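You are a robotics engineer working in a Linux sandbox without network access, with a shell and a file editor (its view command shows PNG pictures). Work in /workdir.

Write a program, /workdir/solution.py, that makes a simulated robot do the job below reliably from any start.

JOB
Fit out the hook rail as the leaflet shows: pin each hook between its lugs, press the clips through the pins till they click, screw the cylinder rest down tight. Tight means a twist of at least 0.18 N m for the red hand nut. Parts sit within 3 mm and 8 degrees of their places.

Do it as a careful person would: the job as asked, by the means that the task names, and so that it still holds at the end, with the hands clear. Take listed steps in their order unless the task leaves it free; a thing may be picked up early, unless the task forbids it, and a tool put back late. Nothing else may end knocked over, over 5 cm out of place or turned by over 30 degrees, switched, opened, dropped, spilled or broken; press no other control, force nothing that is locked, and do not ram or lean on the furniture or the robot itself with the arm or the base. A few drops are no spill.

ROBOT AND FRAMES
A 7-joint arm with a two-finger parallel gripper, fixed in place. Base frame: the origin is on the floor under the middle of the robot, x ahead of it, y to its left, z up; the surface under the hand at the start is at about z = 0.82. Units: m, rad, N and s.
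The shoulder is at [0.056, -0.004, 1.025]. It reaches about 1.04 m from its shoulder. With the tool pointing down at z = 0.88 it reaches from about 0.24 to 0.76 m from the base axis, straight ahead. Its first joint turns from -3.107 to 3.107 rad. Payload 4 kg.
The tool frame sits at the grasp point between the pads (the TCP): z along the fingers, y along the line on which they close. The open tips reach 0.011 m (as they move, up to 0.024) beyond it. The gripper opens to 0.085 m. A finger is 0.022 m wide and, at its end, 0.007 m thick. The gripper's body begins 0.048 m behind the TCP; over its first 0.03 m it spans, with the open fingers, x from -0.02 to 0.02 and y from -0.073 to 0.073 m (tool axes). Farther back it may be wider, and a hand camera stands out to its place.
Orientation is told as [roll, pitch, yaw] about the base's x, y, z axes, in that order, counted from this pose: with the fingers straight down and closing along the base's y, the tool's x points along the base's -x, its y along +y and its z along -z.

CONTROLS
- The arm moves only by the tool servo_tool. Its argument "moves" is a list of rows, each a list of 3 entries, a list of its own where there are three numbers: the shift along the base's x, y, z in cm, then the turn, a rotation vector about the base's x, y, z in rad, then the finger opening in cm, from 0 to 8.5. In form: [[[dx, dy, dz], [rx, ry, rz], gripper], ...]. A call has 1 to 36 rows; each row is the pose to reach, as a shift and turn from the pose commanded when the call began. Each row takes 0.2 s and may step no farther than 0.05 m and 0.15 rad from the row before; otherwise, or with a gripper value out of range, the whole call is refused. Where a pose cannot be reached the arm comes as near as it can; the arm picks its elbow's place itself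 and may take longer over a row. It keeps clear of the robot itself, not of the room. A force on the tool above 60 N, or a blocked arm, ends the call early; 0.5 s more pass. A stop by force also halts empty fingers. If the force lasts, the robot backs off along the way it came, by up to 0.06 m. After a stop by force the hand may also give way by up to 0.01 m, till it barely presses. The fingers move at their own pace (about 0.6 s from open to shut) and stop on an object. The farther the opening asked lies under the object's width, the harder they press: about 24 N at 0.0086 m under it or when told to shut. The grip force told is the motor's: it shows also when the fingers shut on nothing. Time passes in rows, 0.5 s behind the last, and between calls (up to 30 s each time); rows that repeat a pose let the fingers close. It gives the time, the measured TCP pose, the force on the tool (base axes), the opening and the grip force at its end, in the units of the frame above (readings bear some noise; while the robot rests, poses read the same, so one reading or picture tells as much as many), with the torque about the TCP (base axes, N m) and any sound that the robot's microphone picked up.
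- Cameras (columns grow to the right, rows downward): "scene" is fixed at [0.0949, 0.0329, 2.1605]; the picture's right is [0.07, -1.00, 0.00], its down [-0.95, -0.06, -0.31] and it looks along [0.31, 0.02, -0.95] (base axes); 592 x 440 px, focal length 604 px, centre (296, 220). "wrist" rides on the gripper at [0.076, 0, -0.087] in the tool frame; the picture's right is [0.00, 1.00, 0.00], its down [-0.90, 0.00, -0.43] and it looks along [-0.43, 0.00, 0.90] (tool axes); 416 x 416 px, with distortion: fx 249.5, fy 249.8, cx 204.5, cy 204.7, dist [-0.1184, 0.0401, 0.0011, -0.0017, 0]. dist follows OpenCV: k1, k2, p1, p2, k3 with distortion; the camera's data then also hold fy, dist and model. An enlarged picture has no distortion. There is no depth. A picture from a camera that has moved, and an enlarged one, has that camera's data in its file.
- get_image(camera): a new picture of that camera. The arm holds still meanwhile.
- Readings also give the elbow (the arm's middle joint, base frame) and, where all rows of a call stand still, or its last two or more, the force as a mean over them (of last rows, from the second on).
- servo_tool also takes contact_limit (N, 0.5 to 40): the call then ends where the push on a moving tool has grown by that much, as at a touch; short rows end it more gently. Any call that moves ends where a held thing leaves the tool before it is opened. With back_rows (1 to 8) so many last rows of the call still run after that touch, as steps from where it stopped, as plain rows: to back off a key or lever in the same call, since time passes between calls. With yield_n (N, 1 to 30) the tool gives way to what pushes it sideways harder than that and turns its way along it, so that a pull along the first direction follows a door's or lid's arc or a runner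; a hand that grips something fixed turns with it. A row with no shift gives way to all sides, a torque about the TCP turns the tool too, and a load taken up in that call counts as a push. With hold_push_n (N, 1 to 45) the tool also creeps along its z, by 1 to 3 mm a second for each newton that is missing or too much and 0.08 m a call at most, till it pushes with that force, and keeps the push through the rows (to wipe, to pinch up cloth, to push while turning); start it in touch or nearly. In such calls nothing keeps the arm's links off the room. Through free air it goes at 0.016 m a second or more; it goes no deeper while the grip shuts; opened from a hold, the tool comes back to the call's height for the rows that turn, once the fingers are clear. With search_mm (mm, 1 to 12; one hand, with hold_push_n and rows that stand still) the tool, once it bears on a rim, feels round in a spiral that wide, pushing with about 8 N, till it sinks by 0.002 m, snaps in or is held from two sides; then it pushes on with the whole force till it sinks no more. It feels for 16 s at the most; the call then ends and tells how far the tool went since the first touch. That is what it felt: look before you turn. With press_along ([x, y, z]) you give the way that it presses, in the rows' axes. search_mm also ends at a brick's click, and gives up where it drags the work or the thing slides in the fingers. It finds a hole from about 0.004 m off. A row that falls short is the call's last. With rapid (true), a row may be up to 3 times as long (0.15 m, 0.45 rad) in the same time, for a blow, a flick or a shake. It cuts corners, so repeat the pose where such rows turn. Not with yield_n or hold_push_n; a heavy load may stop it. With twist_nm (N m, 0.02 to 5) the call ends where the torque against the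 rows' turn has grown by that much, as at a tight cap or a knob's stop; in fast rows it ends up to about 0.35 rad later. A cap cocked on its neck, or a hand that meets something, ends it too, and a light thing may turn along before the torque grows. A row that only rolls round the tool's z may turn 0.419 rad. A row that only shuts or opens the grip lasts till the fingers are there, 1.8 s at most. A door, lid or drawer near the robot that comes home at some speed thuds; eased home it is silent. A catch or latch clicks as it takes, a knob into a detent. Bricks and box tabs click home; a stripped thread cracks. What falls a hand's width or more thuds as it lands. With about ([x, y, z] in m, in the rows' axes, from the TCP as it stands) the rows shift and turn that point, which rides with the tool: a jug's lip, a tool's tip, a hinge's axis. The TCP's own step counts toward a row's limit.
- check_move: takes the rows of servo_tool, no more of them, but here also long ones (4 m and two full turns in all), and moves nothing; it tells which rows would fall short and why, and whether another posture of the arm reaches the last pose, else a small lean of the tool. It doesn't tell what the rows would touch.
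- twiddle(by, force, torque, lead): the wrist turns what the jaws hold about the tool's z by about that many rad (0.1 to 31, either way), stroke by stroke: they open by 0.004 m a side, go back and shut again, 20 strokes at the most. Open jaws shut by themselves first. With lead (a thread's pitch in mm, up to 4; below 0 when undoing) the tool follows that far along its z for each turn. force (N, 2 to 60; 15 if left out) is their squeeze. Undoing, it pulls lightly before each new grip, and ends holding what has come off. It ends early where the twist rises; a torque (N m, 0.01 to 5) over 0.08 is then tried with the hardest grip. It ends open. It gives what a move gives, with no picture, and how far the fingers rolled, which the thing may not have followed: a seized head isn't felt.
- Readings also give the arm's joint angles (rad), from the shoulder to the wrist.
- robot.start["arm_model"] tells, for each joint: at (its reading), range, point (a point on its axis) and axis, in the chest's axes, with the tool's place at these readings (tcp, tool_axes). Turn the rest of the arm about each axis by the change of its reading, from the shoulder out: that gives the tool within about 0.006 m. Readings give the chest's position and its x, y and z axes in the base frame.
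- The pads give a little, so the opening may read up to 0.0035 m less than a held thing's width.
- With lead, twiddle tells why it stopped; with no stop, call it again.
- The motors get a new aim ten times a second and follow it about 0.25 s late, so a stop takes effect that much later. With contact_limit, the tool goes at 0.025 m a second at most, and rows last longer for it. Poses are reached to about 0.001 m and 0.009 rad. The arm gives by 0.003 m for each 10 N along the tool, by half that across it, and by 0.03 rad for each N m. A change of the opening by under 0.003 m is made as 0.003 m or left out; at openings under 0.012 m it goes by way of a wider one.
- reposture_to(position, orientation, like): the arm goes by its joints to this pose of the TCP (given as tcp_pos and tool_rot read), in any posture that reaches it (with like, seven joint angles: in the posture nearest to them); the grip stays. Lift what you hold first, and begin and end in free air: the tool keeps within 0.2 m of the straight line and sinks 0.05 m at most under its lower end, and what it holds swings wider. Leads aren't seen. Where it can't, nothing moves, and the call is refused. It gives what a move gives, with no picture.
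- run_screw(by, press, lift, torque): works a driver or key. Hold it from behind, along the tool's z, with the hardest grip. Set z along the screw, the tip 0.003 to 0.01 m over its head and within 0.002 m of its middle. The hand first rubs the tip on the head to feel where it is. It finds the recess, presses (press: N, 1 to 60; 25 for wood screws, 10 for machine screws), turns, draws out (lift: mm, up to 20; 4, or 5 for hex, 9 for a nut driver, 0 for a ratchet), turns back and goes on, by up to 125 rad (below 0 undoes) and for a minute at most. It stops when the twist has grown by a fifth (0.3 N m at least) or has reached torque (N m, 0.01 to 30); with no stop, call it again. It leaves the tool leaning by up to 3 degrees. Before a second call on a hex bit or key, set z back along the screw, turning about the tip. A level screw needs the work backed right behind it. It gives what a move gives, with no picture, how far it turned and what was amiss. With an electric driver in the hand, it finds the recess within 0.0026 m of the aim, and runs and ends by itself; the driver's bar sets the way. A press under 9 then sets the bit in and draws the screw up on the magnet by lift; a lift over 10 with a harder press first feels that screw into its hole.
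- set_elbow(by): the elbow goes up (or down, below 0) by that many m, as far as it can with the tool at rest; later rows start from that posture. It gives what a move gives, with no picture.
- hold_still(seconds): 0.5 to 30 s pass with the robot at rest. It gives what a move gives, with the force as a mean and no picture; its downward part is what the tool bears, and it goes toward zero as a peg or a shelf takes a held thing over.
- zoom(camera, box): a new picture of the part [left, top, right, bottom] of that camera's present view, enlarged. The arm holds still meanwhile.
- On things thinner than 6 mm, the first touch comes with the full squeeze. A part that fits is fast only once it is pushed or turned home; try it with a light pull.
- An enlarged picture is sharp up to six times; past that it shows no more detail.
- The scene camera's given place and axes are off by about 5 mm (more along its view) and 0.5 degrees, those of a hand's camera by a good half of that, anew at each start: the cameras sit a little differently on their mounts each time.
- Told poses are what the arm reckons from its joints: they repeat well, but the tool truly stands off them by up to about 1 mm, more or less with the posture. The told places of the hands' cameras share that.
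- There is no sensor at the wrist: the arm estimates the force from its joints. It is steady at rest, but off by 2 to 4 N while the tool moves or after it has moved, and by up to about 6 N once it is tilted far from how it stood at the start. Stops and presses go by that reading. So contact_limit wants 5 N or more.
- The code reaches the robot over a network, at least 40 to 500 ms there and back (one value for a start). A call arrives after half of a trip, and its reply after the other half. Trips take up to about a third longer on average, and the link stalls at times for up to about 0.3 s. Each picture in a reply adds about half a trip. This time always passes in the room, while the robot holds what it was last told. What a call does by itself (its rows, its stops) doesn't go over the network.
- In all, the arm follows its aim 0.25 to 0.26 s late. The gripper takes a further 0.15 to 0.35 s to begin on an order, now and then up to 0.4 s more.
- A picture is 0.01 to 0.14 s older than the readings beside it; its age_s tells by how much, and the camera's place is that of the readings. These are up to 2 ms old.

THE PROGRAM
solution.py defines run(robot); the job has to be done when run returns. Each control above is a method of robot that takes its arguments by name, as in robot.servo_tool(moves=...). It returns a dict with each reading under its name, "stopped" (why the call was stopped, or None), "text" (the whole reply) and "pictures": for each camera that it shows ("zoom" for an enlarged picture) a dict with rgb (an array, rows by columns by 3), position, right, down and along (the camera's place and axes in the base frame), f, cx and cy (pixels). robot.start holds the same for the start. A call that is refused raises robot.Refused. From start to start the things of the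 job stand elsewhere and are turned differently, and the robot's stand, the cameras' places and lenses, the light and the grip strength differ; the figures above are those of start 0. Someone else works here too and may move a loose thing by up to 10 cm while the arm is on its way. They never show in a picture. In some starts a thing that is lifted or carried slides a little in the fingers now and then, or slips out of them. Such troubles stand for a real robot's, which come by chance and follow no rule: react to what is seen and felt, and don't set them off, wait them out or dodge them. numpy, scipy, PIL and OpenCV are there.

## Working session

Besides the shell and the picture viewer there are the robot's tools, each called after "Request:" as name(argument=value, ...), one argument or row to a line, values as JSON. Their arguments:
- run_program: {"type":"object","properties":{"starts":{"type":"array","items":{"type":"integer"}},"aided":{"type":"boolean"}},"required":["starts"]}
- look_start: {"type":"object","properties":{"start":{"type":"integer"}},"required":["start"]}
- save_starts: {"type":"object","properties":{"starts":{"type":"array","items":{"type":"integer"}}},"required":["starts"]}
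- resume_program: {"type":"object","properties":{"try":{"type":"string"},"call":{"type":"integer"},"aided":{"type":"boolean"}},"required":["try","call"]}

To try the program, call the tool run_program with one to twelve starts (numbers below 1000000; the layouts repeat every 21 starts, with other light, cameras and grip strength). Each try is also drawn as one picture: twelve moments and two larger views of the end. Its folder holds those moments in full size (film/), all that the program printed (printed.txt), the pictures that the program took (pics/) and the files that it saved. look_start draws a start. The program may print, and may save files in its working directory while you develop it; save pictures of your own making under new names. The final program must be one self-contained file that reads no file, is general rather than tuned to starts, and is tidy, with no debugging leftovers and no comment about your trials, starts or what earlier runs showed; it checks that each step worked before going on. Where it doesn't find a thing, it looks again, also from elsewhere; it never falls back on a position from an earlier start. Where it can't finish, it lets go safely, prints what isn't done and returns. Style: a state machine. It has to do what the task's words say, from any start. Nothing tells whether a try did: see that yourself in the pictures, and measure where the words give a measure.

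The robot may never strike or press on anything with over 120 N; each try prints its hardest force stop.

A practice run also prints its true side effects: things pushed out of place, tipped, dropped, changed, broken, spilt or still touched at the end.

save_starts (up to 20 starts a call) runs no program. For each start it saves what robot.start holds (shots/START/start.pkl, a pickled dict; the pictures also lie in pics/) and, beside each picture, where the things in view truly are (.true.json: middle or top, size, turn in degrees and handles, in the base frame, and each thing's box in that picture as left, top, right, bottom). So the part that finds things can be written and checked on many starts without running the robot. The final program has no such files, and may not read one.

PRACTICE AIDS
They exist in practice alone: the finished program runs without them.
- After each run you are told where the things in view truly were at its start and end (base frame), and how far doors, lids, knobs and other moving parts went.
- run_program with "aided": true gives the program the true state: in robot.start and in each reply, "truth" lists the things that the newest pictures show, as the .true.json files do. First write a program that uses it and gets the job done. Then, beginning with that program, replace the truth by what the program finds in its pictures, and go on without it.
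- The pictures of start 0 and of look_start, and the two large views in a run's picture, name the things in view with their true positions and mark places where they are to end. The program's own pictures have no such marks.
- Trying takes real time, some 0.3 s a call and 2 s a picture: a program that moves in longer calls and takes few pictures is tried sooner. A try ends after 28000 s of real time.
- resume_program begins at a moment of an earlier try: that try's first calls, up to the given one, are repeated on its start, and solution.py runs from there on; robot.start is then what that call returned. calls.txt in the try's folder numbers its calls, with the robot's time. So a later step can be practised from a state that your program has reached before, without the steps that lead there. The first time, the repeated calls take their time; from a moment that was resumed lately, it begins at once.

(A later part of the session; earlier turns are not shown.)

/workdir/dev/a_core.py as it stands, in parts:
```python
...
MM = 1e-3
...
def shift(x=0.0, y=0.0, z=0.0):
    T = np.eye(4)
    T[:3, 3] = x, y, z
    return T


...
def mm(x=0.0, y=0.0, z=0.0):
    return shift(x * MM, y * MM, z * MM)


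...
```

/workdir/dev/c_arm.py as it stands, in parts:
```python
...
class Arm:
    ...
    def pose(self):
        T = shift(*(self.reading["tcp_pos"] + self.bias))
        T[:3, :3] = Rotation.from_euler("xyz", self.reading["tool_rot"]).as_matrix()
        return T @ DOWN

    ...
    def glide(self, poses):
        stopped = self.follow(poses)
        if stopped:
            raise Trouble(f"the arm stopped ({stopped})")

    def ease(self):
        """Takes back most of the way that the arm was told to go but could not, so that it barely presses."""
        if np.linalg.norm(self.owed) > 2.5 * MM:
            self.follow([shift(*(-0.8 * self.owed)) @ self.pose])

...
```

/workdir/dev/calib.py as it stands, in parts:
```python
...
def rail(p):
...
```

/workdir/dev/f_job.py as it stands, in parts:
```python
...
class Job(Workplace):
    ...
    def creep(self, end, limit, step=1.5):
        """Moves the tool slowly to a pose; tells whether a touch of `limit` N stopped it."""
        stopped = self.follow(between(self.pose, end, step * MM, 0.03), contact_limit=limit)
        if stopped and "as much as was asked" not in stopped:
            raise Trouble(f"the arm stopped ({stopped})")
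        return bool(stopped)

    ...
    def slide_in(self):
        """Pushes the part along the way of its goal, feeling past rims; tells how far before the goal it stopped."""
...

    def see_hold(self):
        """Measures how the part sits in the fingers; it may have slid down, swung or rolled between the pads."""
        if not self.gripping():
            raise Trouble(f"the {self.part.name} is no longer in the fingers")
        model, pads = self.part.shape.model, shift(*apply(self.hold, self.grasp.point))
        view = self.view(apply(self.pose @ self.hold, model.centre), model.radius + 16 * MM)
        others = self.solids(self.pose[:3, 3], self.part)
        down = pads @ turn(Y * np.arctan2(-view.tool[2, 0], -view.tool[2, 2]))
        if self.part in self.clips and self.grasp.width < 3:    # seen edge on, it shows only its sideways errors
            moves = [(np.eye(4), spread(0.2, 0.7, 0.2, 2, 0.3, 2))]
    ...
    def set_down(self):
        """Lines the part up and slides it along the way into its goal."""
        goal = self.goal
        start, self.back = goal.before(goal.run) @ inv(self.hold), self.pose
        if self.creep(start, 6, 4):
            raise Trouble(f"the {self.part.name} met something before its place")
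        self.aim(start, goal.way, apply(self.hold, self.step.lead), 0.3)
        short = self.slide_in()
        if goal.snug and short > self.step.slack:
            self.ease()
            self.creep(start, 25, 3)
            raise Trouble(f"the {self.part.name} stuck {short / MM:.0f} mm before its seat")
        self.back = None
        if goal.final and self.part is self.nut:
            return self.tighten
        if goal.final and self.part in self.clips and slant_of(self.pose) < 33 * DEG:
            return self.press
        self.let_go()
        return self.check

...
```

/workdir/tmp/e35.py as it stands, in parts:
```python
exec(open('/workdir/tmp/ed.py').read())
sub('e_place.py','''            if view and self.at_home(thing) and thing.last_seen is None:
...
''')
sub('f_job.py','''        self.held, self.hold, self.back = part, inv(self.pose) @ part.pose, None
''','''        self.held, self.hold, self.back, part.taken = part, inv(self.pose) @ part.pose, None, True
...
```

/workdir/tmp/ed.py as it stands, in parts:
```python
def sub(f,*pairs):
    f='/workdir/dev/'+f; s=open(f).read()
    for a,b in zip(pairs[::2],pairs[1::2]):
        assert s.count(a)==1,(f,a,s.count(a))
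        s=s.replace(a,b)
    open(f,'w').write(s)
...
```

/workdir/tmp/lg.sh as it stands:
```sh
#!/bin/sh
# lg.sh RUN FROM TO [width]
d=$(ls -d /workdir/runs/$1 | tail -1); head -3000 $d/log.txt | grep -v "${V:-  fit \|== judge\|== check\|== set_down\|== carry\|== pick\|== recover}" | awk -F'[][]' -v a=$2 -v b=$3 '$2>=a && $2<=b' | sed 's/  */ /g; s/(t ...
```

```bash
cd /workdir; cat dev/c_arm.py; sed -n 1,80p dev/b_models.py
```

```text
# ---------------------------------------------------------------- the arm

DOWN = np.diag([-1.0, 1.0, -1.0, 1.0])
HIGH = 1.21
MAST = 85 * DEG    # the bearing from which on the elbow is hampered by the mast on the robot's stand


class Trouble(Exception):
    """A step did not work; the state machine looks again and retries."""


class OutOfReach(Trouble):
    """The arm fell short of a pose, as when it has wound itself up."""


class Kinematics:
    """The arm as an upper arm, a forearm and a hand, with the elbow straight up."""

    def __init__(self, start):
        model = start["arm_model"]
        chain = np.array([model["point"][k] for k in (1, 3, 5)] + [model["tcp"]]) + start["chest position"]
        self.shoulder, self.limits = chain[0], np.array(model["range"])
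        self.upper, self.fore, self.hand = np.linalg.norm(np.diff(chain, axis=0), axis=1)

    def bearing(self, point):
        return np.arctan2(point[1] - self.shoulder[1], point[0] - self.shoulder[0])

    def joints(self, T):
        wrist = T[:3, 3] - self.hand * T[:3, 2]
        span = np.linalg.norm(wrist - self.shoulder)
        elbow = np.arccos(np.clip((span ** 2 - self.upper ** 2 - self.fore ** 2) / (2 * self.upper * self.fore), -1, 1))
        shoulder = (np.arccos((wrist[2] - self.shoulder[2]) / span)
                    - np.arctan2(self.fore * np.sin(elbow), self.upper + self.fore * np.cos(elbow)))
        R = turn(-Y * (shoulder + elbow)) @ turn(-Z * self.bearing(wrist)) @ T
        return np.array([self.bearing(wrist), shoulder, 0, elbow, -np.arctan2(R[1, 2], R[0, 2]),
                         np.arccos(np.clip(R[2, 2], -1, 1)), np.arctan2(R[2, 1], R[2, 0])])

    def strain(self, T):
        """0 for a pose that the arm takes with ease, 1 or more for one that it cannot be trusted to reach."""
        q = self.joints(T)
        spare = self.limits[:, 1] - np.abs(q)
        return max(0, (q[0] - MAST) / 0.6, (0.13 - q[1]) / 0.1, (0.8 - q[3]) / 0.45, (0.25 - spare[3]) / 0.2,
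                   abs(q[4]) - 0.8, (0.5 - q[5]) / 0.2, (0.3 - spare[5]) / 0.2, min(0.3 - spare[6], 0.3) * 2)


def twist(T):
    """The part of a rotation that is about the vertical."""
    return np.arctan2(T[1, 0] - T[0, 1], T[0, 0] + T[1, 1])


def wrap(angle):
    return (angle + np.pi) % (2 * np.pi) - np.pi


def between(A, B, step=0.045, turn_step=0.12, extra_turn=0.0):
    """Poses from A (left out) to B; the turn about the vertical is the short one, plus extra_turn."""
    spin = twist(B @ inv(A)) + extra_turn
    lean = rotvec(turn(-Z * spin) @ B @ inv(A))
    way = B[:3, 3] - A[:3, 3]
    n = int(np.ceil(max(np.linalg.norm(way) / step, np.hypot(spin, np.linalg.norm(lean)) / turn_step, 1e-6)))
    poses = []
    for t in np.arange(1, n + 1) / n:
        poses.append(turn(Z * spin * t) @ turn(lean * t) @ A)
        poses[-1][:3, 3] = A[:3, 3] + way * t
    return poses


def looking_at(point, side, lean, distance, aside=10 * DEG):
    """The tool pose from which the camera sees a point from a distance.

    side is the compass direction from the tool to its camera, lean the angle of the sight line from straight
    down toward the fingers' side, aside the angle by which the point lies off the picture's middle, away from them.
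    """
    T = turn(Z * (side + np.pi)) @ turn(Y * (25.5 * DEG - lean - aside)) @ DOWN
    sight = apply(turn(Z * (side + np.pi)) @ turn(-Y * lean), -Z)
    return shift(*(point - distance * sight - apply(T, CAMERA[:3, 3]))) @ T


class Arm:
    """Moves and pictures. Tool poses are kept in the frame of the wrist camera's readings."""

    def __init__(self, robot):
        self.robot, self.reading = robot, robot.start
        self.lens = robot.start["pictures"]["wrist"]
        self.bias, self.mount = np.zeros(3), np.eye(4)
        self.order = 85.0
        self.heard, self.owed = "", np.zeros(3)
        self.kinematics = Kinematics(robot.start)

    @property
    def pose(self):
        T = shift(*(self.reading["tcp_pos"] + self.bias))
        T[:3, :3] = Rotation.from_euler("xyz", self.reading["tool_rot"]).as_matrix()
        return T @ DOWN

    @property
    def opening(self):
        return self.reading["opening"] / MM

    @property
    def force(self):
        return np.array(self.reading.get("mean force", self.reading["force"]))

    def call(self, name, **arguments):
        try:
            self.reading = getattr(self.robot, name)(**arguments)
        except self.robot.Refused as refusal:
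            raise Trouble(f"{name} was refused: {refusal}") from None
        self.heard += str(self.reading.get("heard", ""))
        stopped = self.reading["stopped"] or next((key for key in self.reading if "out of reach" in key), None)
        return stopped and stopped.split(";")[0]

    def extra_turn(self, *path):
        """The whole turns to add to the short way along a path from here, so that the wrist stays within its range."""
        poses = [path[0]] + [T for A, B in zip(path, path[1:]) for T in between(A, B, 0.2, 0.5)]
        rolls = np.unwrap([self.reading["joint angles"][6]] + [self.kinematics.joints(T)[6] for T in poses])
        return 0.0 if abs(rolls[-1]) < np.pi + 0.15 else -2 * np.pi * np.sign(rolls[-1])

    def follow(self, poses, **options):
        """Runs along the poses and comes to rest; returns why the arm stopped early, if it did."""
        for _ in range(len(poses) // 10 + 6):
            now = self.pose
            poses = between(now, poses[0], 0.049, 0.14) + poses[1:]
            turned = np.cumsum([np.linalg.norm(rotvec(a @ inv(b))) for a, b in zip(poses, [now] + poses)])
            n = min(34, int((turned < 2).sum()))
            batch, poses = poses[:n], poses[n:]
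            rows = [[((T[:3, 3] - now[:3, 3]) * 100).tolist(), rotvec(T @ inv(now)).tolist(), self.order / 10]
                    for T in batch + batch[-1:] * (0 if poses else 2)]
            stopped = self.call("servo_tool", moves=rows, **options)
            self.owed = np.zeros(3) if stopped else self.owed + batch[-1][:3, 3] - self.pose[:3, 3]
            if stopped or not poses:
                return stopped
        return "out of reach"

    def glide(self, poses):
        stopped = self.follow(poses)
        if stopped:
            raise Trouble(f"the arm stopped ({stopped})")

    def ease(self):
        """Takes back most of the way that the arm was told to go but could not, so that it barely presses."""
        if np.linalg.norm(self.owed) > 2.5 * MM:
            self.follow([shift(*(-0.8 * self.owed)) @ self.pose])

    def move(self, goal, step=0.045, then=None):
        """A straight move that has to arrive; given the pose that comes `then`, it may turn the long way round."""
        for turns in (self.extra_turn(self.pose, goal, then) if then is not None else 0.0, 0.0):
            stopped = self.follow(between(self.pose, goal, step, extra_turn=turns))
            error = offset(self.pose, goal)
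            if stopped or np.linalg.norm(error[:3]) > 15 * MM:
                break
            if np.linalg.norm(error[:3]) < 4 * MM and np.linalg.norm(error[3:]) < 3 * DEG:
                self.owed = np.zeros(3)
                return
        if stopped and "out of reach" not in stopped and "near the robot" not in stopped:
            raise Trouble(f"the arm stopped ({stopped})")
        raise OutOfReach("the arm fell short")

    def aim(self, goal, way, point, tolerance):
        """Lines a point of the tool up with its place at the goal, across the way that it will go next.

        The arm ignores steps under a millimetre, so each correction is made with a short run-up.
        """
        way = unit(way)
        for _ in range(5):
            miss, error = apply(goal, point) - apply(self.pose, point), offset(self.pose, goal)
            if np.linalg.norm(np.cross(miss, way)) < tolerance * MM and np.linalg.norm(error[3:]) < 0.8 * DEG:
                return
            target = self.pose @ nudge(error * 0.85)
            self.glide([shift(*(-3 * MM * way)) @ target, target])

    def grip(self, opening):
        """Opens or shuts the fingers; on opening them, the arm gives up the way that it still owed."""
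        self.order, self.owed = float(np.clip(opening, 0, 85)), self.owed * (opening < self.opening)
        self.call("servo_tool", moves=[[[0, 0, 0], [0, 0, 0], self.order / 10]] * 4)

    def view(self, point, half):
        """An enlarged wrist picture of a point with `half` metres around it."""
        q = apply(inv(self.pose @ CAMERA @ self.mount), point)
        lens = self.lens
        size = np.array(lens["rgb"].shape[1::-1])
        slope = q[:2] / max(q[2], 0.02)
        k1, k2 = lens.get("dist", (0, 0))[:2]
        r2 = min(slope @ slope, 1.0)
        centre = slope * (1 + k1 * r2 + k2 * r2 ** 2) * lens["f"] + (lens["cx"], lens["cy"])
        reach = np.clip(half / max(q[2], 0.02) * lens["f"], size.min() / 12, size.min() / 2 - 0.1)
        centre = np.clip(centre, reach + 0.05, size - reach - 0.05)
        reply = self.robot.zoom(camera="wrist", box=np.r_[centre - reach, centre + reach].tolist())
        view = View(reply["pictures"]["zoom"], self.mount)
        view.tool, view.target = view.told @ inv(CAMERA), point
        view.occluders = [(hand_shape(round(self.opening)).model, view.tool)]
        self.bias = view.tool[:3, 3] - self.reading["tcp_pos"]
        return view

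    def reposture(self, goal):
        """Goes to a pose high above the table by the joints, into the plain elbow-up posture."""
        like, position = self.kinematics.joints(goal), goal[:3, 3] - self.bias
        angles = Rotation.from_matrix((goal @ DOWN)[:3, :3]).as_euler("xyz")
        self.call("reposture_to", position=position.tolist(), orientation=angles.tolist(), like=like.tolist())
        self.call("hold_still", seconds=0.5)

    def rise(self):
        """Goes up above everything, and round to the front if it is near the mast; returns the plain pose at that place."""
        here, bearing = self.pose, self.kinematics.bearing(self.pose[:3, 3])
        front, level = min(bearing, MAST - 40 * DEG), np.clip(here[2, 3], HIGH - 0.15, HIGH)
        x, y = 0.51 * np.cos(front), 0.51 * np.sin(front)

        def make_for(goal):
            for _ in range(4):
                if "near the robot" not in (self.follow(between(self.pose, goal)) or ""):
                    break

        make_for(shift(z=level - here[2, 3]) @ here)
        make_for(placed(x, y, level, twist(here @ DOWN) + front - bearing) @ DOWN)
        make_for(shift(*((x, y, HIGH) - self.pose[:3, 3])) @ self.pose)
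        if self.pose[2, 3] < HIGH - 0.09:
            raise Trouble("the arm cannot rise")
        return placed(x, y, HIGH, front + np.pi) @ DOWN

    def unwind(self):
        """Takes up the plain posture again."""
        self.reposture(self.rise())


# ---------------------------------------------------------------- the kit and the hand (mm)
# Rail: origin on the table under the stud, x to the right, y to the back. Hooks: origin in the eye, x along
# its hole, open toward -y. Pin: origin under the head, x toward the tip, the flat toward -z. Clip: origin at
# the straight leg's end, the wavy leg toward +y. Rest and nut: origin at the foot of the hole.

TABLE = 0.82
RAIL_TOP, PIN_LEVEL, STUD_TOP = 66.0, 79.0, 82.9
RAIL_END, SHELF_SIDE, SHELF_FRONT = 168.9, 19.9, -35.7
LUG_CENTRE, LUG_GAP, LUG_OUTER = 104.9, 6.95, 11.05
PIN_LENGTH, HEAD_LENGTH, HEAD_RADIUS, HEAD_FLAT, SHANK_RADIUS, CROSS_HOLE = 42.75, 9.8, 11.0, 6.95, 5.0, 30.75
CLIP_DEPTH, REST_THICKNESS, NUT_HEIGHT = 12.0, 3.9, 20.0


class Shape:
    """A model to find in pictures, and boxes (x0, x1, y0, y1, z0, z1, optionally a pose) to keep clear of."""

    def __init__(self, faces, boxes):
        self.model = Model(faces)
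        limits = np.array([b[:6] for b in boxes], float).reshape(-1, 3, 2) * MM
        self.halves = np.abs(limits[..., 1] - limits[..., 0]) / 2
        self.boxes = np.array([(b[6] if len(b) > 6 else np.eye(4)) @ shift(*c) for b, c in zip(boxes, limits.mean(2))])


def both_sides(boxes):
    return [*boxes, *((-b[1], -b[0], *b[2:]) for b in boxes)]


def rail_shape():
    top, c, gap, outer = RAIL_TOP, LUG_CENTRE, LUG_GAP, LUG_OUTER
    plate = [(-14.45, top), (16.55, top), (16.55, 91), (-6.1, 91), (-11.45, 88.6), (-14.45, 83.1)]
    hole = [arc(0, PIN_LEVEL, 5.55)]
    blocks = [(c - gap, c + gap, 13.55, 16.55, top, 90.99), (15.85, 19.55, -13.75, 13.75, top, 69.05),
              (135.9, 167.6, -49.7, 49.7, 0, 11.5), (135.8, 165.2, 16.2, 28.75, 11.5, 57.5),
              (135.8, 165.2, -28.75, -16.2, 11.5, 57.5)]
    half = prism(plate, 0, c - outer, c - gap, hole) + prism(plate, 0, c + gap, c + outer, hole)
    half += prism([(top, c + outer), (71.45, c + outer), (71.45, 124), (top, 131)], 1, -11, 11)
    half += [f for b in blocks for f in box(*b)]
    shelf = (-SHELF_SIDE, SHELF_SIDE, SHELF_FRONT, -16.35, 62.9, 65.65)
    tube = (arc(13.75, 63.05, 2.95, 0, 90, 4) + arc(-13.75, 63.05, 2.95, 90, 180, 4)
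            + arc(-13.75, 37.05, 2.95, 180, 270, 4) + arc(13.75, 37.05, 2.95, 270, 360, 4))
    faces = (half + moved(half, mirror=True) + prism(tube, 0, -RAIL_END, RAIL_END) + box(*shelf)
             + lathe([(top, 4.03), (STUD_TOP - 1.4, 4.03), (STUD_TOP, 2.9)], 2))
    blocks += [(c - outer, c - gap, -14.5, 16.6, top, 91), (c + gap, c + outer, -14.5, 16.6, top, 91),
               (c + outer, 124, -11, 11, top, 71.5), (124, 128, -11, 11, top, 70),
               (136, 167, -17, 17, 0, 35), (147, 156, -44, 44, 11, 15)]
    middle = [shelf, (-RAIL_END, RAIL_END, -16.7, 16.7, 34, top), (-4, 4, -4, 4, top, STUD_TOP)]
    return Shape(faces, both_sides(blocks) + middle)


def hook_shape(stem, strap, boxes):
    eye = [(stem + 4, 13), (9, 13), (13, 9), (13, -13), (-13, -13), (-13, 9), (-9, 13), (stem, 13)]
    return Shape(prism(eye + strap, 0, -6, 6, [arc(0, 0, 5.5)]), [(-6, 6, *b) for b in [(-13, 13, -13, 13), *boxes]])


def pin_shape():
    cut = np.degrees(np.arcsin(HEAD_FLAT / HEAD_RADIUS))
    faces = prism(arc(0, 0, HEAD_RADIUS, -cut, 180 + cut, 22), 0, -HEAD_LENGTH, 0)
    faces += lathe([(0, SHANK_RADIUS), (39, SHANK_RADIUS), (PIN_LENGTH, 3.1)], 0)
    ring = np.array(arc(CROSS_HOLE, 0, 2.25, n=12))
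    mouth = np.c_[ring, np.sqrt(SHANK_RADIUS ** 2 - ring[:, 1] ** 2) + 0.05]
    faces += skin([mouth - (0, 0, 0.02), mouth]) + skin([mouth * (1, 1, -1), (mouth - (0, 0, 0.02)) * (1, 1, -1)])
    return Shape(faces, [(-HEAD_LENGTH, 0, -10.5, 10.5, -HEAD_FLAT, 10), (0, PIN_LENGTH, -4.5, 4.5, -4.5, 4.5)])


LOOP = np.array([0, 9.45, 37.8])
CLIP_PATH = [(0, 0.4), (0, 37.8), *arc(*LOOP[1:], 9.45, 165, -45, 11), (10.6, 26.3), (3.4, 20.2), (6.0, 14.6), (6.4, 10.9),
             (4.8, 6.8), (7.8, 0.4)]


def rest_shape():
    plate = [(-15, -32.4), (15, -32.4), (15, 11), (11, 15), (-11, 15), (-15, 11)]
    band = arc(0, -182.4, 150, 66.3, 113.7, 17) + arc(0, -182.4, 147, 113.7, 66.3, 17)
    pieces = [(-12.6, 12.6, 146.6, 150, 0, 16, mm(y=-182.4) @ turn(Z * a * DEG)) for a in (-19, -9.5, 0, 9.5, 19)]
    return Shape(prism(plate, 2, 0, REST_THICKNESS, [arc(0, 0, 4.2)]) + prism(band, 2, 0, 15.9),
                 [(-15, 15, -32.4, 15, 0, REST_THICKNESS), *pieces])


def nut_shape():
```

```bash
cd /workdir; V=zzz tmp/lg.sh 064_start52 55 135 190; sed -n 80,110p dev/b_models.py; cat dev/res.sh
```

```text
[55] == judge cylinder hook t 115
[55] seat miss [ 529.3 365.88 840.47 0.13 0.1 -111.19] fitted False
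[55] == pick cylinder hook t 115
[55] grasp [[0, -8, 68], 12, 0.0, -90, ('lean', 0), ('depth', 27)] gap 24 slant 0 0.0 s
[62] == carry cylinder hook t 129
[63] hold change [ 0.1 0.28 0.45 0.61 -0.3 0.89] w 11.9 grip 38.7 q 0.75
[66] hold change [-2.04 -0.28 3.97 -0.41 0.6 -0.34] w 11.9 grip 39.1 q 0.78
[68] hold change [-0.46 -0.25 -0.02 -0.32 0.57 -0.01] w 11.9 grip 38.7 q 0.81
[68] fit RAIL [68] 0.63 573 d [-0.22 0.18 -0.34 0.01 0.07 0.02]
[68] == set_down cylinder hook t 135
[70] {'cl': 5} stop: row 12: touch {} F [-1.9 1.9 0.7] w 11.9
[70] part vs goal [-0.08 0.03 20.87 0.12 0.01 0.14]
[70] >> feel_round 
[71] {} F [-2.11 -0.26 9.89] w 11.9
[73] !! TROUBLE the cylinder hook stuck 21 mm before its seat
[73] == recover cylinder hook t 149
[74] == carry cylinder hook t 150
[75] hold change [-0.12 -0.13 0.54 -0.12 0.11 -0.23] w 11.9 grip 38.7 q 0.84
[77] hold change [-0.35 0.01 -0.12 -0.09 0.32 -0.3 ] w 11.9 grip 38.6 q 0.84
[77] fit RAIL [77] 0.63 577 d [-0.16 0.24 -0.07 0.02 0.07 0.02]
[77] == set_down cylinder hook t 152
[81] {'cl': 5} stop: row 11: touch {} F [-1.2 1.3 0.2] w 11.9
[81] part vs goal [ 0.28 0.25 20.68 0.43 0.03 -0.13]
[81] >> feel_round 
[82] {} F [-3.31 -1.02 5.12] w 11.9
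[84] !! TROUBLE the cylinder hook stuck 21 mm before its seat
[84] == recover cylinder hook t 168
[85] == carry cylinder hook t 170
[86] hold change [ 0.02 -0.03 0.46 0.04 -0.03 0.04] w 11.9 grip 39.1 q 0.84
[87] hold change [-0.15 -0.02 0.12 -0.02 0.11 0.02] w 11.9 grip 39.1 q 0.84
[87] fit RAIL [87] 0.65 580 d [-0.13 0.09 -0.02 0. 0.07 -0.04]
[87] == set_down cylinder hook t 170
[89] {'cl': 5} stop: row 12: touch {} F [-0.3 0.7 1.3] w 11.9
[89] part vs goal [ 0.16 0.58 20.04 -0.05 0.11 0.21]
[89] >> feel_round 
[90] {} F [-1.02 1.4 7.65] w 11.9
[92] !! TROUBLE the cylinder hook stuck 20 mm before its seat
[92] == recover cylinder hook t 185
[93] == carry cylinder hook t 186
[94] hold change [-0.04 -0.03 0.21 0.02 0.07 0.05] w 11.9 grip 39.2 q 0.84
[94] goal cost 10
[98] hold change [ 0.32 0.06 0.69 -0. -0.84 -0.38] w 11.9 grip 39.0 q 0.85
[98] goal cost 10
[98] == set_down cylinder hook t 193
[101] part vs goal [ 0.1 0.15 -2.71 -0.19 -0.01 -0.35]
[103] == check cylinder hook t 203
[109] == judge cylinder hook t 215
[109] seat miss [385.94 378.39 832.6 0.01 0.06 -0.34] fitted False
[109] == pick cylinder hook t 215
[109] grasp [[0, -8, 68], 12, 0.0, -90, ('lean', 0), ('depth', 27)] gap 24 slant 0 0.0 s
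[115] == carry cylinder hook t 228
[116] hold change [-1.55 -0.4 4.78 -0. -0.54 0.23] w 11.9 grip 39.2 q 0.77
[120] hold change [-0.78 0.07 -0.45 0.13 1.13 -0.19] w 11.9 grip 38.5 q 0.75
[120] fit RAIL [120] 0.64 581 d [-0.18 0.17 -0.2 0.08 0.08 -0.06]
[120] == set_down cylinder hook t 235
[122] {'cl': 5} stop: row 12: touch {} F [-2.9 0.6 -0.4] w 11.9
[122] part vs goal [-0.17 0.13 20.14 0.09 0.01 -0.28]
[122] >> feel_round 
[123] {} F [-1.39 -0.73 8.34] w 11.9
[125] !! TROUBLE the cylinder hook stuck 20 mm before its seat
[125] == recover cylinder hook t 250
[126] == carry cylinder hook t 251
[127] hold change [-1.2 -0.23 1.03 -0.24 1.03 -0.22] w 11.9 grip 38.8 q 0.8
[129] hold change [-0.29 0.08 -0.28 -0.06 0.41 -0.4 ] w 11.9 grip 38.7 q 0.82
[129] fit RAIL [129] 0.64 571 d [-0.12 0.26 -0.03 0.02 0.07 -0.01]
[129] == set_down cylinder hook t 253
[132] {'cl': 5} stop: row 12: touch {} F [-1.5 -0.1 1.7] w 11.9
[132] part vs goal [ 0.04 0.18 19.95 -0.08 0.01 -0.07]
[132] >> feel_round 
[133] {} F [-1.69 0.64 6.21] w 11.9
[135] !! TROUBLE the cylinder hook stuck 20 mm before its seat
[135] == recover cylinder hook t 269
def nut_shape():
    t = np.arange(48) * np.pi / 24
    lobes = 14.15 + np.cos(6 * t)
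    rings = [np.c_[(lobes - d) * np.cos(t), (lobes - d) * np.sin(t), np.full(48, z)]
             for d, z in [(1.7, 8.2), (0.5, 8.7), (0, 9.9), (0, 18.3), (0.5, 19.5), (1.7, NUT_HEIGHT)]]
    faces = skin(rings) + lathe([(0, 8.3), (8.2, 8.3)], 2)
    faces += prism(arc(0, 0, 5.4), 2, NUT_HEIGHT, NUT_HEIGHT + 0.05, [arc(0, 0, 4.25)])
    knob = [(-8, 8, -13.3, 13.3, 8, NUT_HEIGHT, turn(Z * a * DEG)) for a in (0, 60, 120)]
    return Shape(faces, [(-8, 8, -8, 8, 0, 8), *knob])


BLOCK_BASE, POCKETS = 7.3, (33.0, -33.0)
CRADLES, SLOTS = (-55.0, 0.0), (-25.0, 31.0)


def pocket(x, y, outer, inner, low, high):
    """Faces and boxes of four walls round a point, given by their outer and inner half sizes."""
    (a, b), (c, d) = outer, inner
    faces = moved(prism(rectangle(-a, a, -b, b), 2, low, high, [rectangle(-c, c, -d, d)]), x, y)
    walls = [(c, a, -b, b), (-a, -c, -b, b), (-a, a, d, b), (-a, a, -b, -d)]
    return faces, [(*wall, low, high, mm(x, y)) for wall in walls]


def hook_block_shape():
    base = (-64.85, 64.85, -31.9, 31.9, 0, 7)
    faces, boxes = box(*base), [base]
    for x in POCKETS:
        sides, walls = pocket(x, 0, (14.8, 20), (7.3, 14.3), 7, 17.1)
        faces, boxes = faces + sides, boxes + walls
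    return Shape(faces, boxes)

#!/bin/sh
# res.sh RUNPREFIX CALL [extra files]
cd /workdir; d=$(ls -d /workdir/runs/$1* | tail -1); echo "RESUME=('$d',$2)" > tmp/res.py; shift; shift; dev/mk.sh dev/dbg.py tmp/res.py "$@"; echo $d
```

```bash
cd /workdir; cp -r dev tmp/dev_bak9; cat tmp/ed.py; cat > /tmp/e.py <<'EOF'
exec(open('/workdir/tmp/ed.py').read())
sub('f_job.py',
'''    def see_hold(self):
        """Measures how''',
'''    def pass_wall(self):
        """Slides a hook that bears on the wall behind its lugs down before that wall, and then back to it."""
        forward = -4 * MM * self.rail.pose[:3, 1]
        self.ease()
        self.glide([mm(z=3) @ self.pose, shift(*forward) @ mm(z=3) @ self.pose])
        short = self.slide_in()
        if short < self.step.slack:
            self.ease()
            self.creep(shift(*-forward) @ self.pose, 5)
        return short

    def see_hold(self):
        """Measures how''',
'''        short = self.slide_in()
        if goal.snug and short > self.step.slack:
''',
'''        short = self.slide_in()
        if goal.final and self.part in self.hooks and short > self.step.slack:
            short = self.pass_wall()
        if goal.snug and short > self.step.slack:
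''')
EOF
python3 /tmp/e.py; diff tmp/dev_bak9/f_job.py dev/f_job.py; dev/res.sh 064_start52 68; cat dev/dbg.py
```

```text
def sub(f,*pairs):
    f='/workdir/dev/'+f; s=open(f).read()
    for a,b in zip(pairs[::2],pairs[1::2]):
        assert s.count(a)==1,(f,a,s.count(a))
        s=s.replace(a,b)
    open(f,'w').write(s)
def cut(f,a,b,new):
    f='/workdir/dev/'+f; s=open(f).read(); assert s.count(a)==1,(a,s.count(a)); i=s.index(a); j=s.index(b,i) if b else len(s); open(f,'w').write(s[:i]+new+s[j:])
438a439,449
>     def pass_wall(self):
>         """Slides a hook that bears on the wall behind its lugs down before that wall, and then back to it."""
>         forward = -4 * MM * self.rail.pose[:3, 1]
>         self.ease()
>         self.glide([mm(z=3) @ self.pose, shift(*forward) @ mm(z=3) @ self.pose])
>         short = self.slide_in()
>         if short < self.step.slack:
>             self.ease()
>             self.creep(shift(*-forward) @ self.pose, 5)
>         return short
> 
657a669,670
>         if goal.final and self.part in self.hooks and short > self.step.slack:
>             short = self.pass_wall()
/workdir/runs/064_start52

# ======== dev only
import time,pickle,sys,os,warnings
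warnings.filterwarnings("ignore",message="Gimbal")
np.set_printoptions(precision=2,suppress=True,linewidth=200); U=spread(1,1,1,1,1,1)
import signal
CAP=450
_T0=time.time()
def _alarm(*a): raise SystemError('watchdog alarm')
try: signal.signal(signal.SIGALRM,_alarm); signal.alarm(3300)
except Exception as e: print('no alarm',e)
_LOG=open('log.txt','w',buffering=1); _N=[0]; _ARM=[None,None]; _FITS=[]; _VIEWS=[]; _HUNTS=[]
def note(*a): print(f"[{_N[0]}]",*a,file=_LOG)
def fmt(T): return np.r_[T[:3,3]*1000,Rotation.from_matrix(T[:3,:3]).as_euler('xyz',degrees=True)].round(2)
_NAMES={id(v.model):k for k,v in list(globals().items()) if isinstance(v,Shape)}; _NAMES[id(OPEN_PADS)]='PADS'
_fi=Fit.__init__
def _f(self,views,model,guess,prior,*a,**k):
    _fi(self,views,model,guess,prior,*a,**k); n=_NAMES.get(id(model)); _FITS.append(([v.n for v in views],n,guess,self.pose,self.quality))
    if sys._getframe(1).f_code.co_name not in ('see_hold','explain','best_attitude','<listcomp>','<genexpr>','spot','gone','tell_hooks_apart','measure_rail') and (not a or len(a)<3):
        note('  fit',n,[v.n for v in views],round(self.quality,2),self.count,'d',offset(guess,self.pose)/U)
Fit.__init__=_f
_vw=Arm.view
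def _v(self,*a):
    _N[0]+=1; v=_vw(self,*a); v.n=_N[0]; v.opening=self.opening; _VIEWS.append({k:x for k,x in v.__dict__.items() if k not in('tone','occluders','explained')}); _ARM[0]=self; return v
Arm.view=_v
_cl=Arm.call
def _c(self,name,**k):
    if time.time()-_T0>2100 or _N[0]>(RESUME[1]+CAP if 'RESUME' in globals() else 2400): raise SystemError('watchdog')
    _N[0]+=1; q0=np.array(self.reading['joint angles']); s=_cl(self,name,**k); r=self.reading
    if name=='set_elbow': return s
    if s and 'out of reach' in s: note('  joints',q0,'->',np.array(r['joint angles']),'model',self.kinematics.joints(self.pose))
    ex={q:r[q] for q in r if q not in ('t','tcp_pos','tool_rot','force','torque','opening','finger_force','joint angles','elbow','chest position','chest axes','text','pictures','stopped','truth','mean force','stops so far') and 'joints allow' not in q and 'stopped in' not in q}
    if s or ex or name=='twiddle' or np.linalg.norm(self.force)>5: note('  call',name,{q:x for q,x in k.items() if q!='moves'},'stop:',s and s.replace('the force on the tool changed by as much as was asked','touch').replace('stopped in ',''),ex,'F',self.force,'M',np.array(r['torque']),'w',round(self.opening,1))
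    return s
Arm.call=_c
_tv=Workplace.travel
def _t(self,goal,legs=None):
    _tv(self,goal,legs); q=np.array(self.reading['joint angles']); e=self.kinematics.joints(goal)
    if abs(q[2])>1.3: note('  swivel q',q,'model',e)
Workplace.travel=_t
def dump():
    pickle.dump(dict(views=_VIEWS,fits=_FITS,hunts=_HUNTS),open('data.pkl','wb'))

_SN={}
def _snap(j,name):
    th=[j.rail,j.leaflet,*j.loose]
    _SN.setdefault(_N[0],pickle.dumps(dict(state=name,things=[(t.pose,t.last_seen,t.fitted) for t in th],fast=[s.fast for s in j.steps],step=j.steps.index(j.step) if j.step else None,held=j.held is not None,
       reading={k:j.reading[k] for k in ('tcp_pos','tool_rot','opening','joint angles')},grasp=j.grasp and j.grasp.__dict__,goal=j.goal and j.goal.__dict__,attempts=[s.attempts for s in j.steps],rest={k:getattr(j,k) for k in 'owed bias mount order hold back gap daring straight_on setbacks surveyed'.split()})))
    pickle.dump(_SN,open('snaps.pkl','wb'))
def _wrap(name):
    f=getattr(Job,name)
    def g(self,*a,**k):
        t=time.time(); p=self.step.part if self.step else None
        note('==',name,p.name if p else '','t',round(self.reading['t'])); _snap(self,name)
        try: r=f(self,*a,**k)
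        except Trouble as e: note('!! TROUBLE',e); raise
        if name=='judge': note('  seat miss',offset(self.seat(self.step).pose,p.pose)/U if np.linalg.norm(offset(self.seat(self.step).pose,p.pose)[:3])<.05 else fmt(p.pose),'fitted',p.fitted)
        if name=='survey': pickle.dump([(P,{k:x for k,x in v.__dict__.items() if k!='occluders'},list(d.values())) for P,v,d in self.album],open('album.pkl','wb'))
        if name=='judge' and 'RESUME' in globals() and p.fitted and p is _ARM[1]: return None
        if name=='survey': note('  mount',offset(np.eye(4),self.mount)/U,'rail',fmt(self.rail.pose),'missing',[t.name for t in self.loose if t.pose is None])
        return r
    g.__name__=name; setattr(Job,name,g)
for _n in 'survey find check judge pick drag carry push_on set_down press bear_down tighten recover put_aside look_back finish'.split(): _wrap(_n)
_bg=Job.best_grasp
def _b(self,pose,goals,*a,**k):
    t=time.time(); r=_bg(self,pose,goals,*a,**k)
    if r and not a: note('  grasp',r[0].args,'gap',round(r[1]),'slant',round(slant_of(self.part.pose@r[0].tool)/DEG),round(time.time()-t,1),'s')
    return r
Job.best_grasp=_b
_gi=Grasp.__init__
def _g(self,*a,**k): _gi(self,*a,**k); self.args=[np.round(x,1).tolist() for x in a]+list(k.items())
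Grasp.__init__=_g
_cr=Job.creep
def _c2(self,end,*a):
    r=_cr(self,end,*a)
    if self.held and self.goal and sys._getframe(1).f_code.co_name=='slide_in': note('  part vs goal',offset(self.goal.pose,self.pose@self.hold)/U)
    return r
Job.creep=_c2
_sh=Job.see_hold
def _s(self):
    h=self.hold; v=_sh(self); c=shift(*apply(h,self.grasp.point)); note('  hold change (tool axes)',offset(c,self.hold@inv(h)@c)/U,'w',round(self.opening,1),'grip',self.reading['finger_force'],'q',round(max(f[4] for f in _FITS[-80:] if f[0]==_FITS[-1][0]),2)); return v
Job.see_hold=_s
_ba=Workplace.best_attitude
def _ba2(self,thing,views,point):
    t=time.time(); n=len(_FITS); r=_ba(self,thing,views,point); _HUNTS.append(dict(thing=thing.name,views=[v.n for v in views],point=point,poses=[t.pose for t in [self.rail,self.leaflet,*self.loose]],result=r))
    note('  discern',thing.name,[v.n for v in views],(point*1000).round(),'q',sorted([round(f[4],2) for f in _FITS[-8:]])[::-1][:4],None if r is None else fmt(r),round(time.time()-t,1),'s'); return r
Workplace.best_attitude=_ba2
_ne=new_edges
def new_edges(view,earlier,hidden,size):
    r=_ne(view,earlier,hidden,size); _HUNTS.append(dict(view=view.n,earlier=earlier.n,hidden=hidden,size=size)); note('  changes',view.n,'vs',earlier.n,[(round(l*1000),p.tolist()) for l,p in r]); return r
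for _n in ('feel_round','unwind'):
    def _w(self,*a,_f=getattr(Job,_n),_n=_n): note('  >>',_n,np.array(self.reading['joint angles']) if _n=='unwind' else ''); return _f(self,*a)
    setattr(Job,_n,_w)
_cg=Job.choose_goal
def _cg2(self,e):
    o=self.goal; r=_cg(self,e)
    if r and not self.goal.final: note('  goal cost',self.goal.cost)
    return r
Job.choose_goal=_cg2
_run=run
def run(robot):
    try:
        if 'RESUME' in globals():
            import json; robot.start['pictures']['wrist']=dict(json.load(open(RESUME[0]+'/pics/000_wrist.json')),rgb=cv2.imread(RESUME[0]+'/pics/000_wrist.png'))
            d=pickle.loads(pickle.load(open(RESUME[0]+'/snaps.pkl','rb'))[RESUME[1]]); j=Job(robot); j.__dict__.update(d['rest']); _N[0]=RESUME[1]
            for t,(t.pose,t.last_seen,t.fitted) in zip([j.rail,j.leaflet,*j.loose],d['things']): pass
            for s,s.fast in zip(j.steps,d['fast']): pass
            j.step=j.steps[d['step']] if d['step'] is not None else None; j.held=j.part if d['held'] else None
            for k,C in (('grasp',Grasp),('goal',Goal)):
                if d[k]: o=C.__new__(C); o.__dict__.update(d[k]); setattr(j,k,o)
            if j.step and j.part.pose is not None: j.goals=j.list_goals()
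            _ARM[1]=j.step and j.part
            if os.path.exists(RESUME[0]+'/album.pkl'):
                for P,vd,ps in pickle.load(open(RESUME[0]+'/album.pkl','rb')):
                    v=View.__new__(View); v.__dict__.update(vd); v.occluders=[]; j.album.append((P,v,dict(zip(j.loose,ps))))
            if d['grasp']: j.grasp.__dict__.setdefault('pinch',False)
            first=[getattr(j,d['state'])]; real=j.survey; j.survey=lambda: first.pop() if first else real
            if 'EXPERIMENT' in globals(): EXPERIMENT(j)
            else: j.run()
        else: _run(robot)
    finally:
        import resource; note('peak MB',resource.getrusage(resource.RUSAGE_SELF).ru_maxrss//1024,'cpu',round(time.process_time())); dump()
```

Request:
resume_program(
  try="064_start52",
  call=68,
)

```text
start 52: the program ran to its end; ended at 174 s after 18 calls; force stops 0; side effects: none; picture: runs/065_start52/film.png
truly, at the start (base frame, m): cylinder hook middle [0.52, 0.368, 0.873], turned -111.0 degrees; clevis pin middle [0.521, -0.094, 0.828], turned 165.0 degrees; hose hook middle [0.545, 0.429, 0.865], turned -111.0 degrees; clevis pin middle [0.5, -0.215, 0.845], turned 0.0 degrees; cylinder rest middle [0.368, 0.174, 0.828], turned 167.0 degrees; hitch clip middle [0.487, -0.27, 0.852], turned -90.0 degrees; hitch clip middle [0.543, -0.27, 0.852], turned -90.0 degrees; red hand nut middle [0.629, -0.242, 0.83], turned -112.0 degrees; pin block middle [0.504, -0.215, 0.832], turned -90.0 degrees
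truly, at the end (base frame, m): cylinder hook middle [0.566, 0.19, 0.931], turned -89.0 degrees; clevis pin middle [0.521, -0.094, 0.828], turned 165.0 degrees; hose hook middle [0.545, 0.429, 0.865], turned -111.0 degrees; clevis pin middle [0.5, -0.215, 0.845], turned 0.0 degrees; cylinder rest middle [0.368, 0.174, 0.828], turned 167.0 degrees; red hand nut middle [0.629, -0.242, 0.83], turned -112.0 degrees; hook block middle [0.54, 0.396, 0.829], turned -111.0 degrees; leaflet middle [0.777, 0.068, 0.953], turned -81.0 degrees
Not done: left pin, left clip, hose hook, right pin, right clip, cylinder rest, hand nut.
```

```bash
cd /workdir; cat runs/065_start52/log.txt | cut -c1-220
```

```text
[68] == set_down cylinder hook t 135
[73]   call servo_tool {'contact_limit': 5} stop: row 11: touch {} F [-0.6 -1.3  0.4] M [ 0.24 -0.08  0.21] w 11.9
[73]   part vs goal [ 0.12  0.13 20.67  0.12  0.01  0.14]
[73]   >> feel_round 
[74]   call servo_tool {} stop: None {} F [-1.72 -0.7   8.19] M [ 0.25 -0.38  0.15] w 11.9
[77]   call servo_tool {'contact_limit': 5} stop: row 20: touch {} F [-1.5 -0.4  1. ] M [ 0.17 -0.23  0.16] w 11.9
[77]   part vs goal [-0.46 -2.72 -4.42  0.12  0.01  0.14]
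[78]   call servo_tool {'contact_limit': 5} stop: None {} F [-4.95  0.01  1.38] M [ 0.08 -0.29  0.12] w 11.9
[80] == check cylinder hook t 163
[86] == judge cylinder hook t 174
[86]   seat miss [-0.95  1.34 -0.52  0.16  0.32  0.14] fitted True
[86] peak MB 147 cpu 2
```

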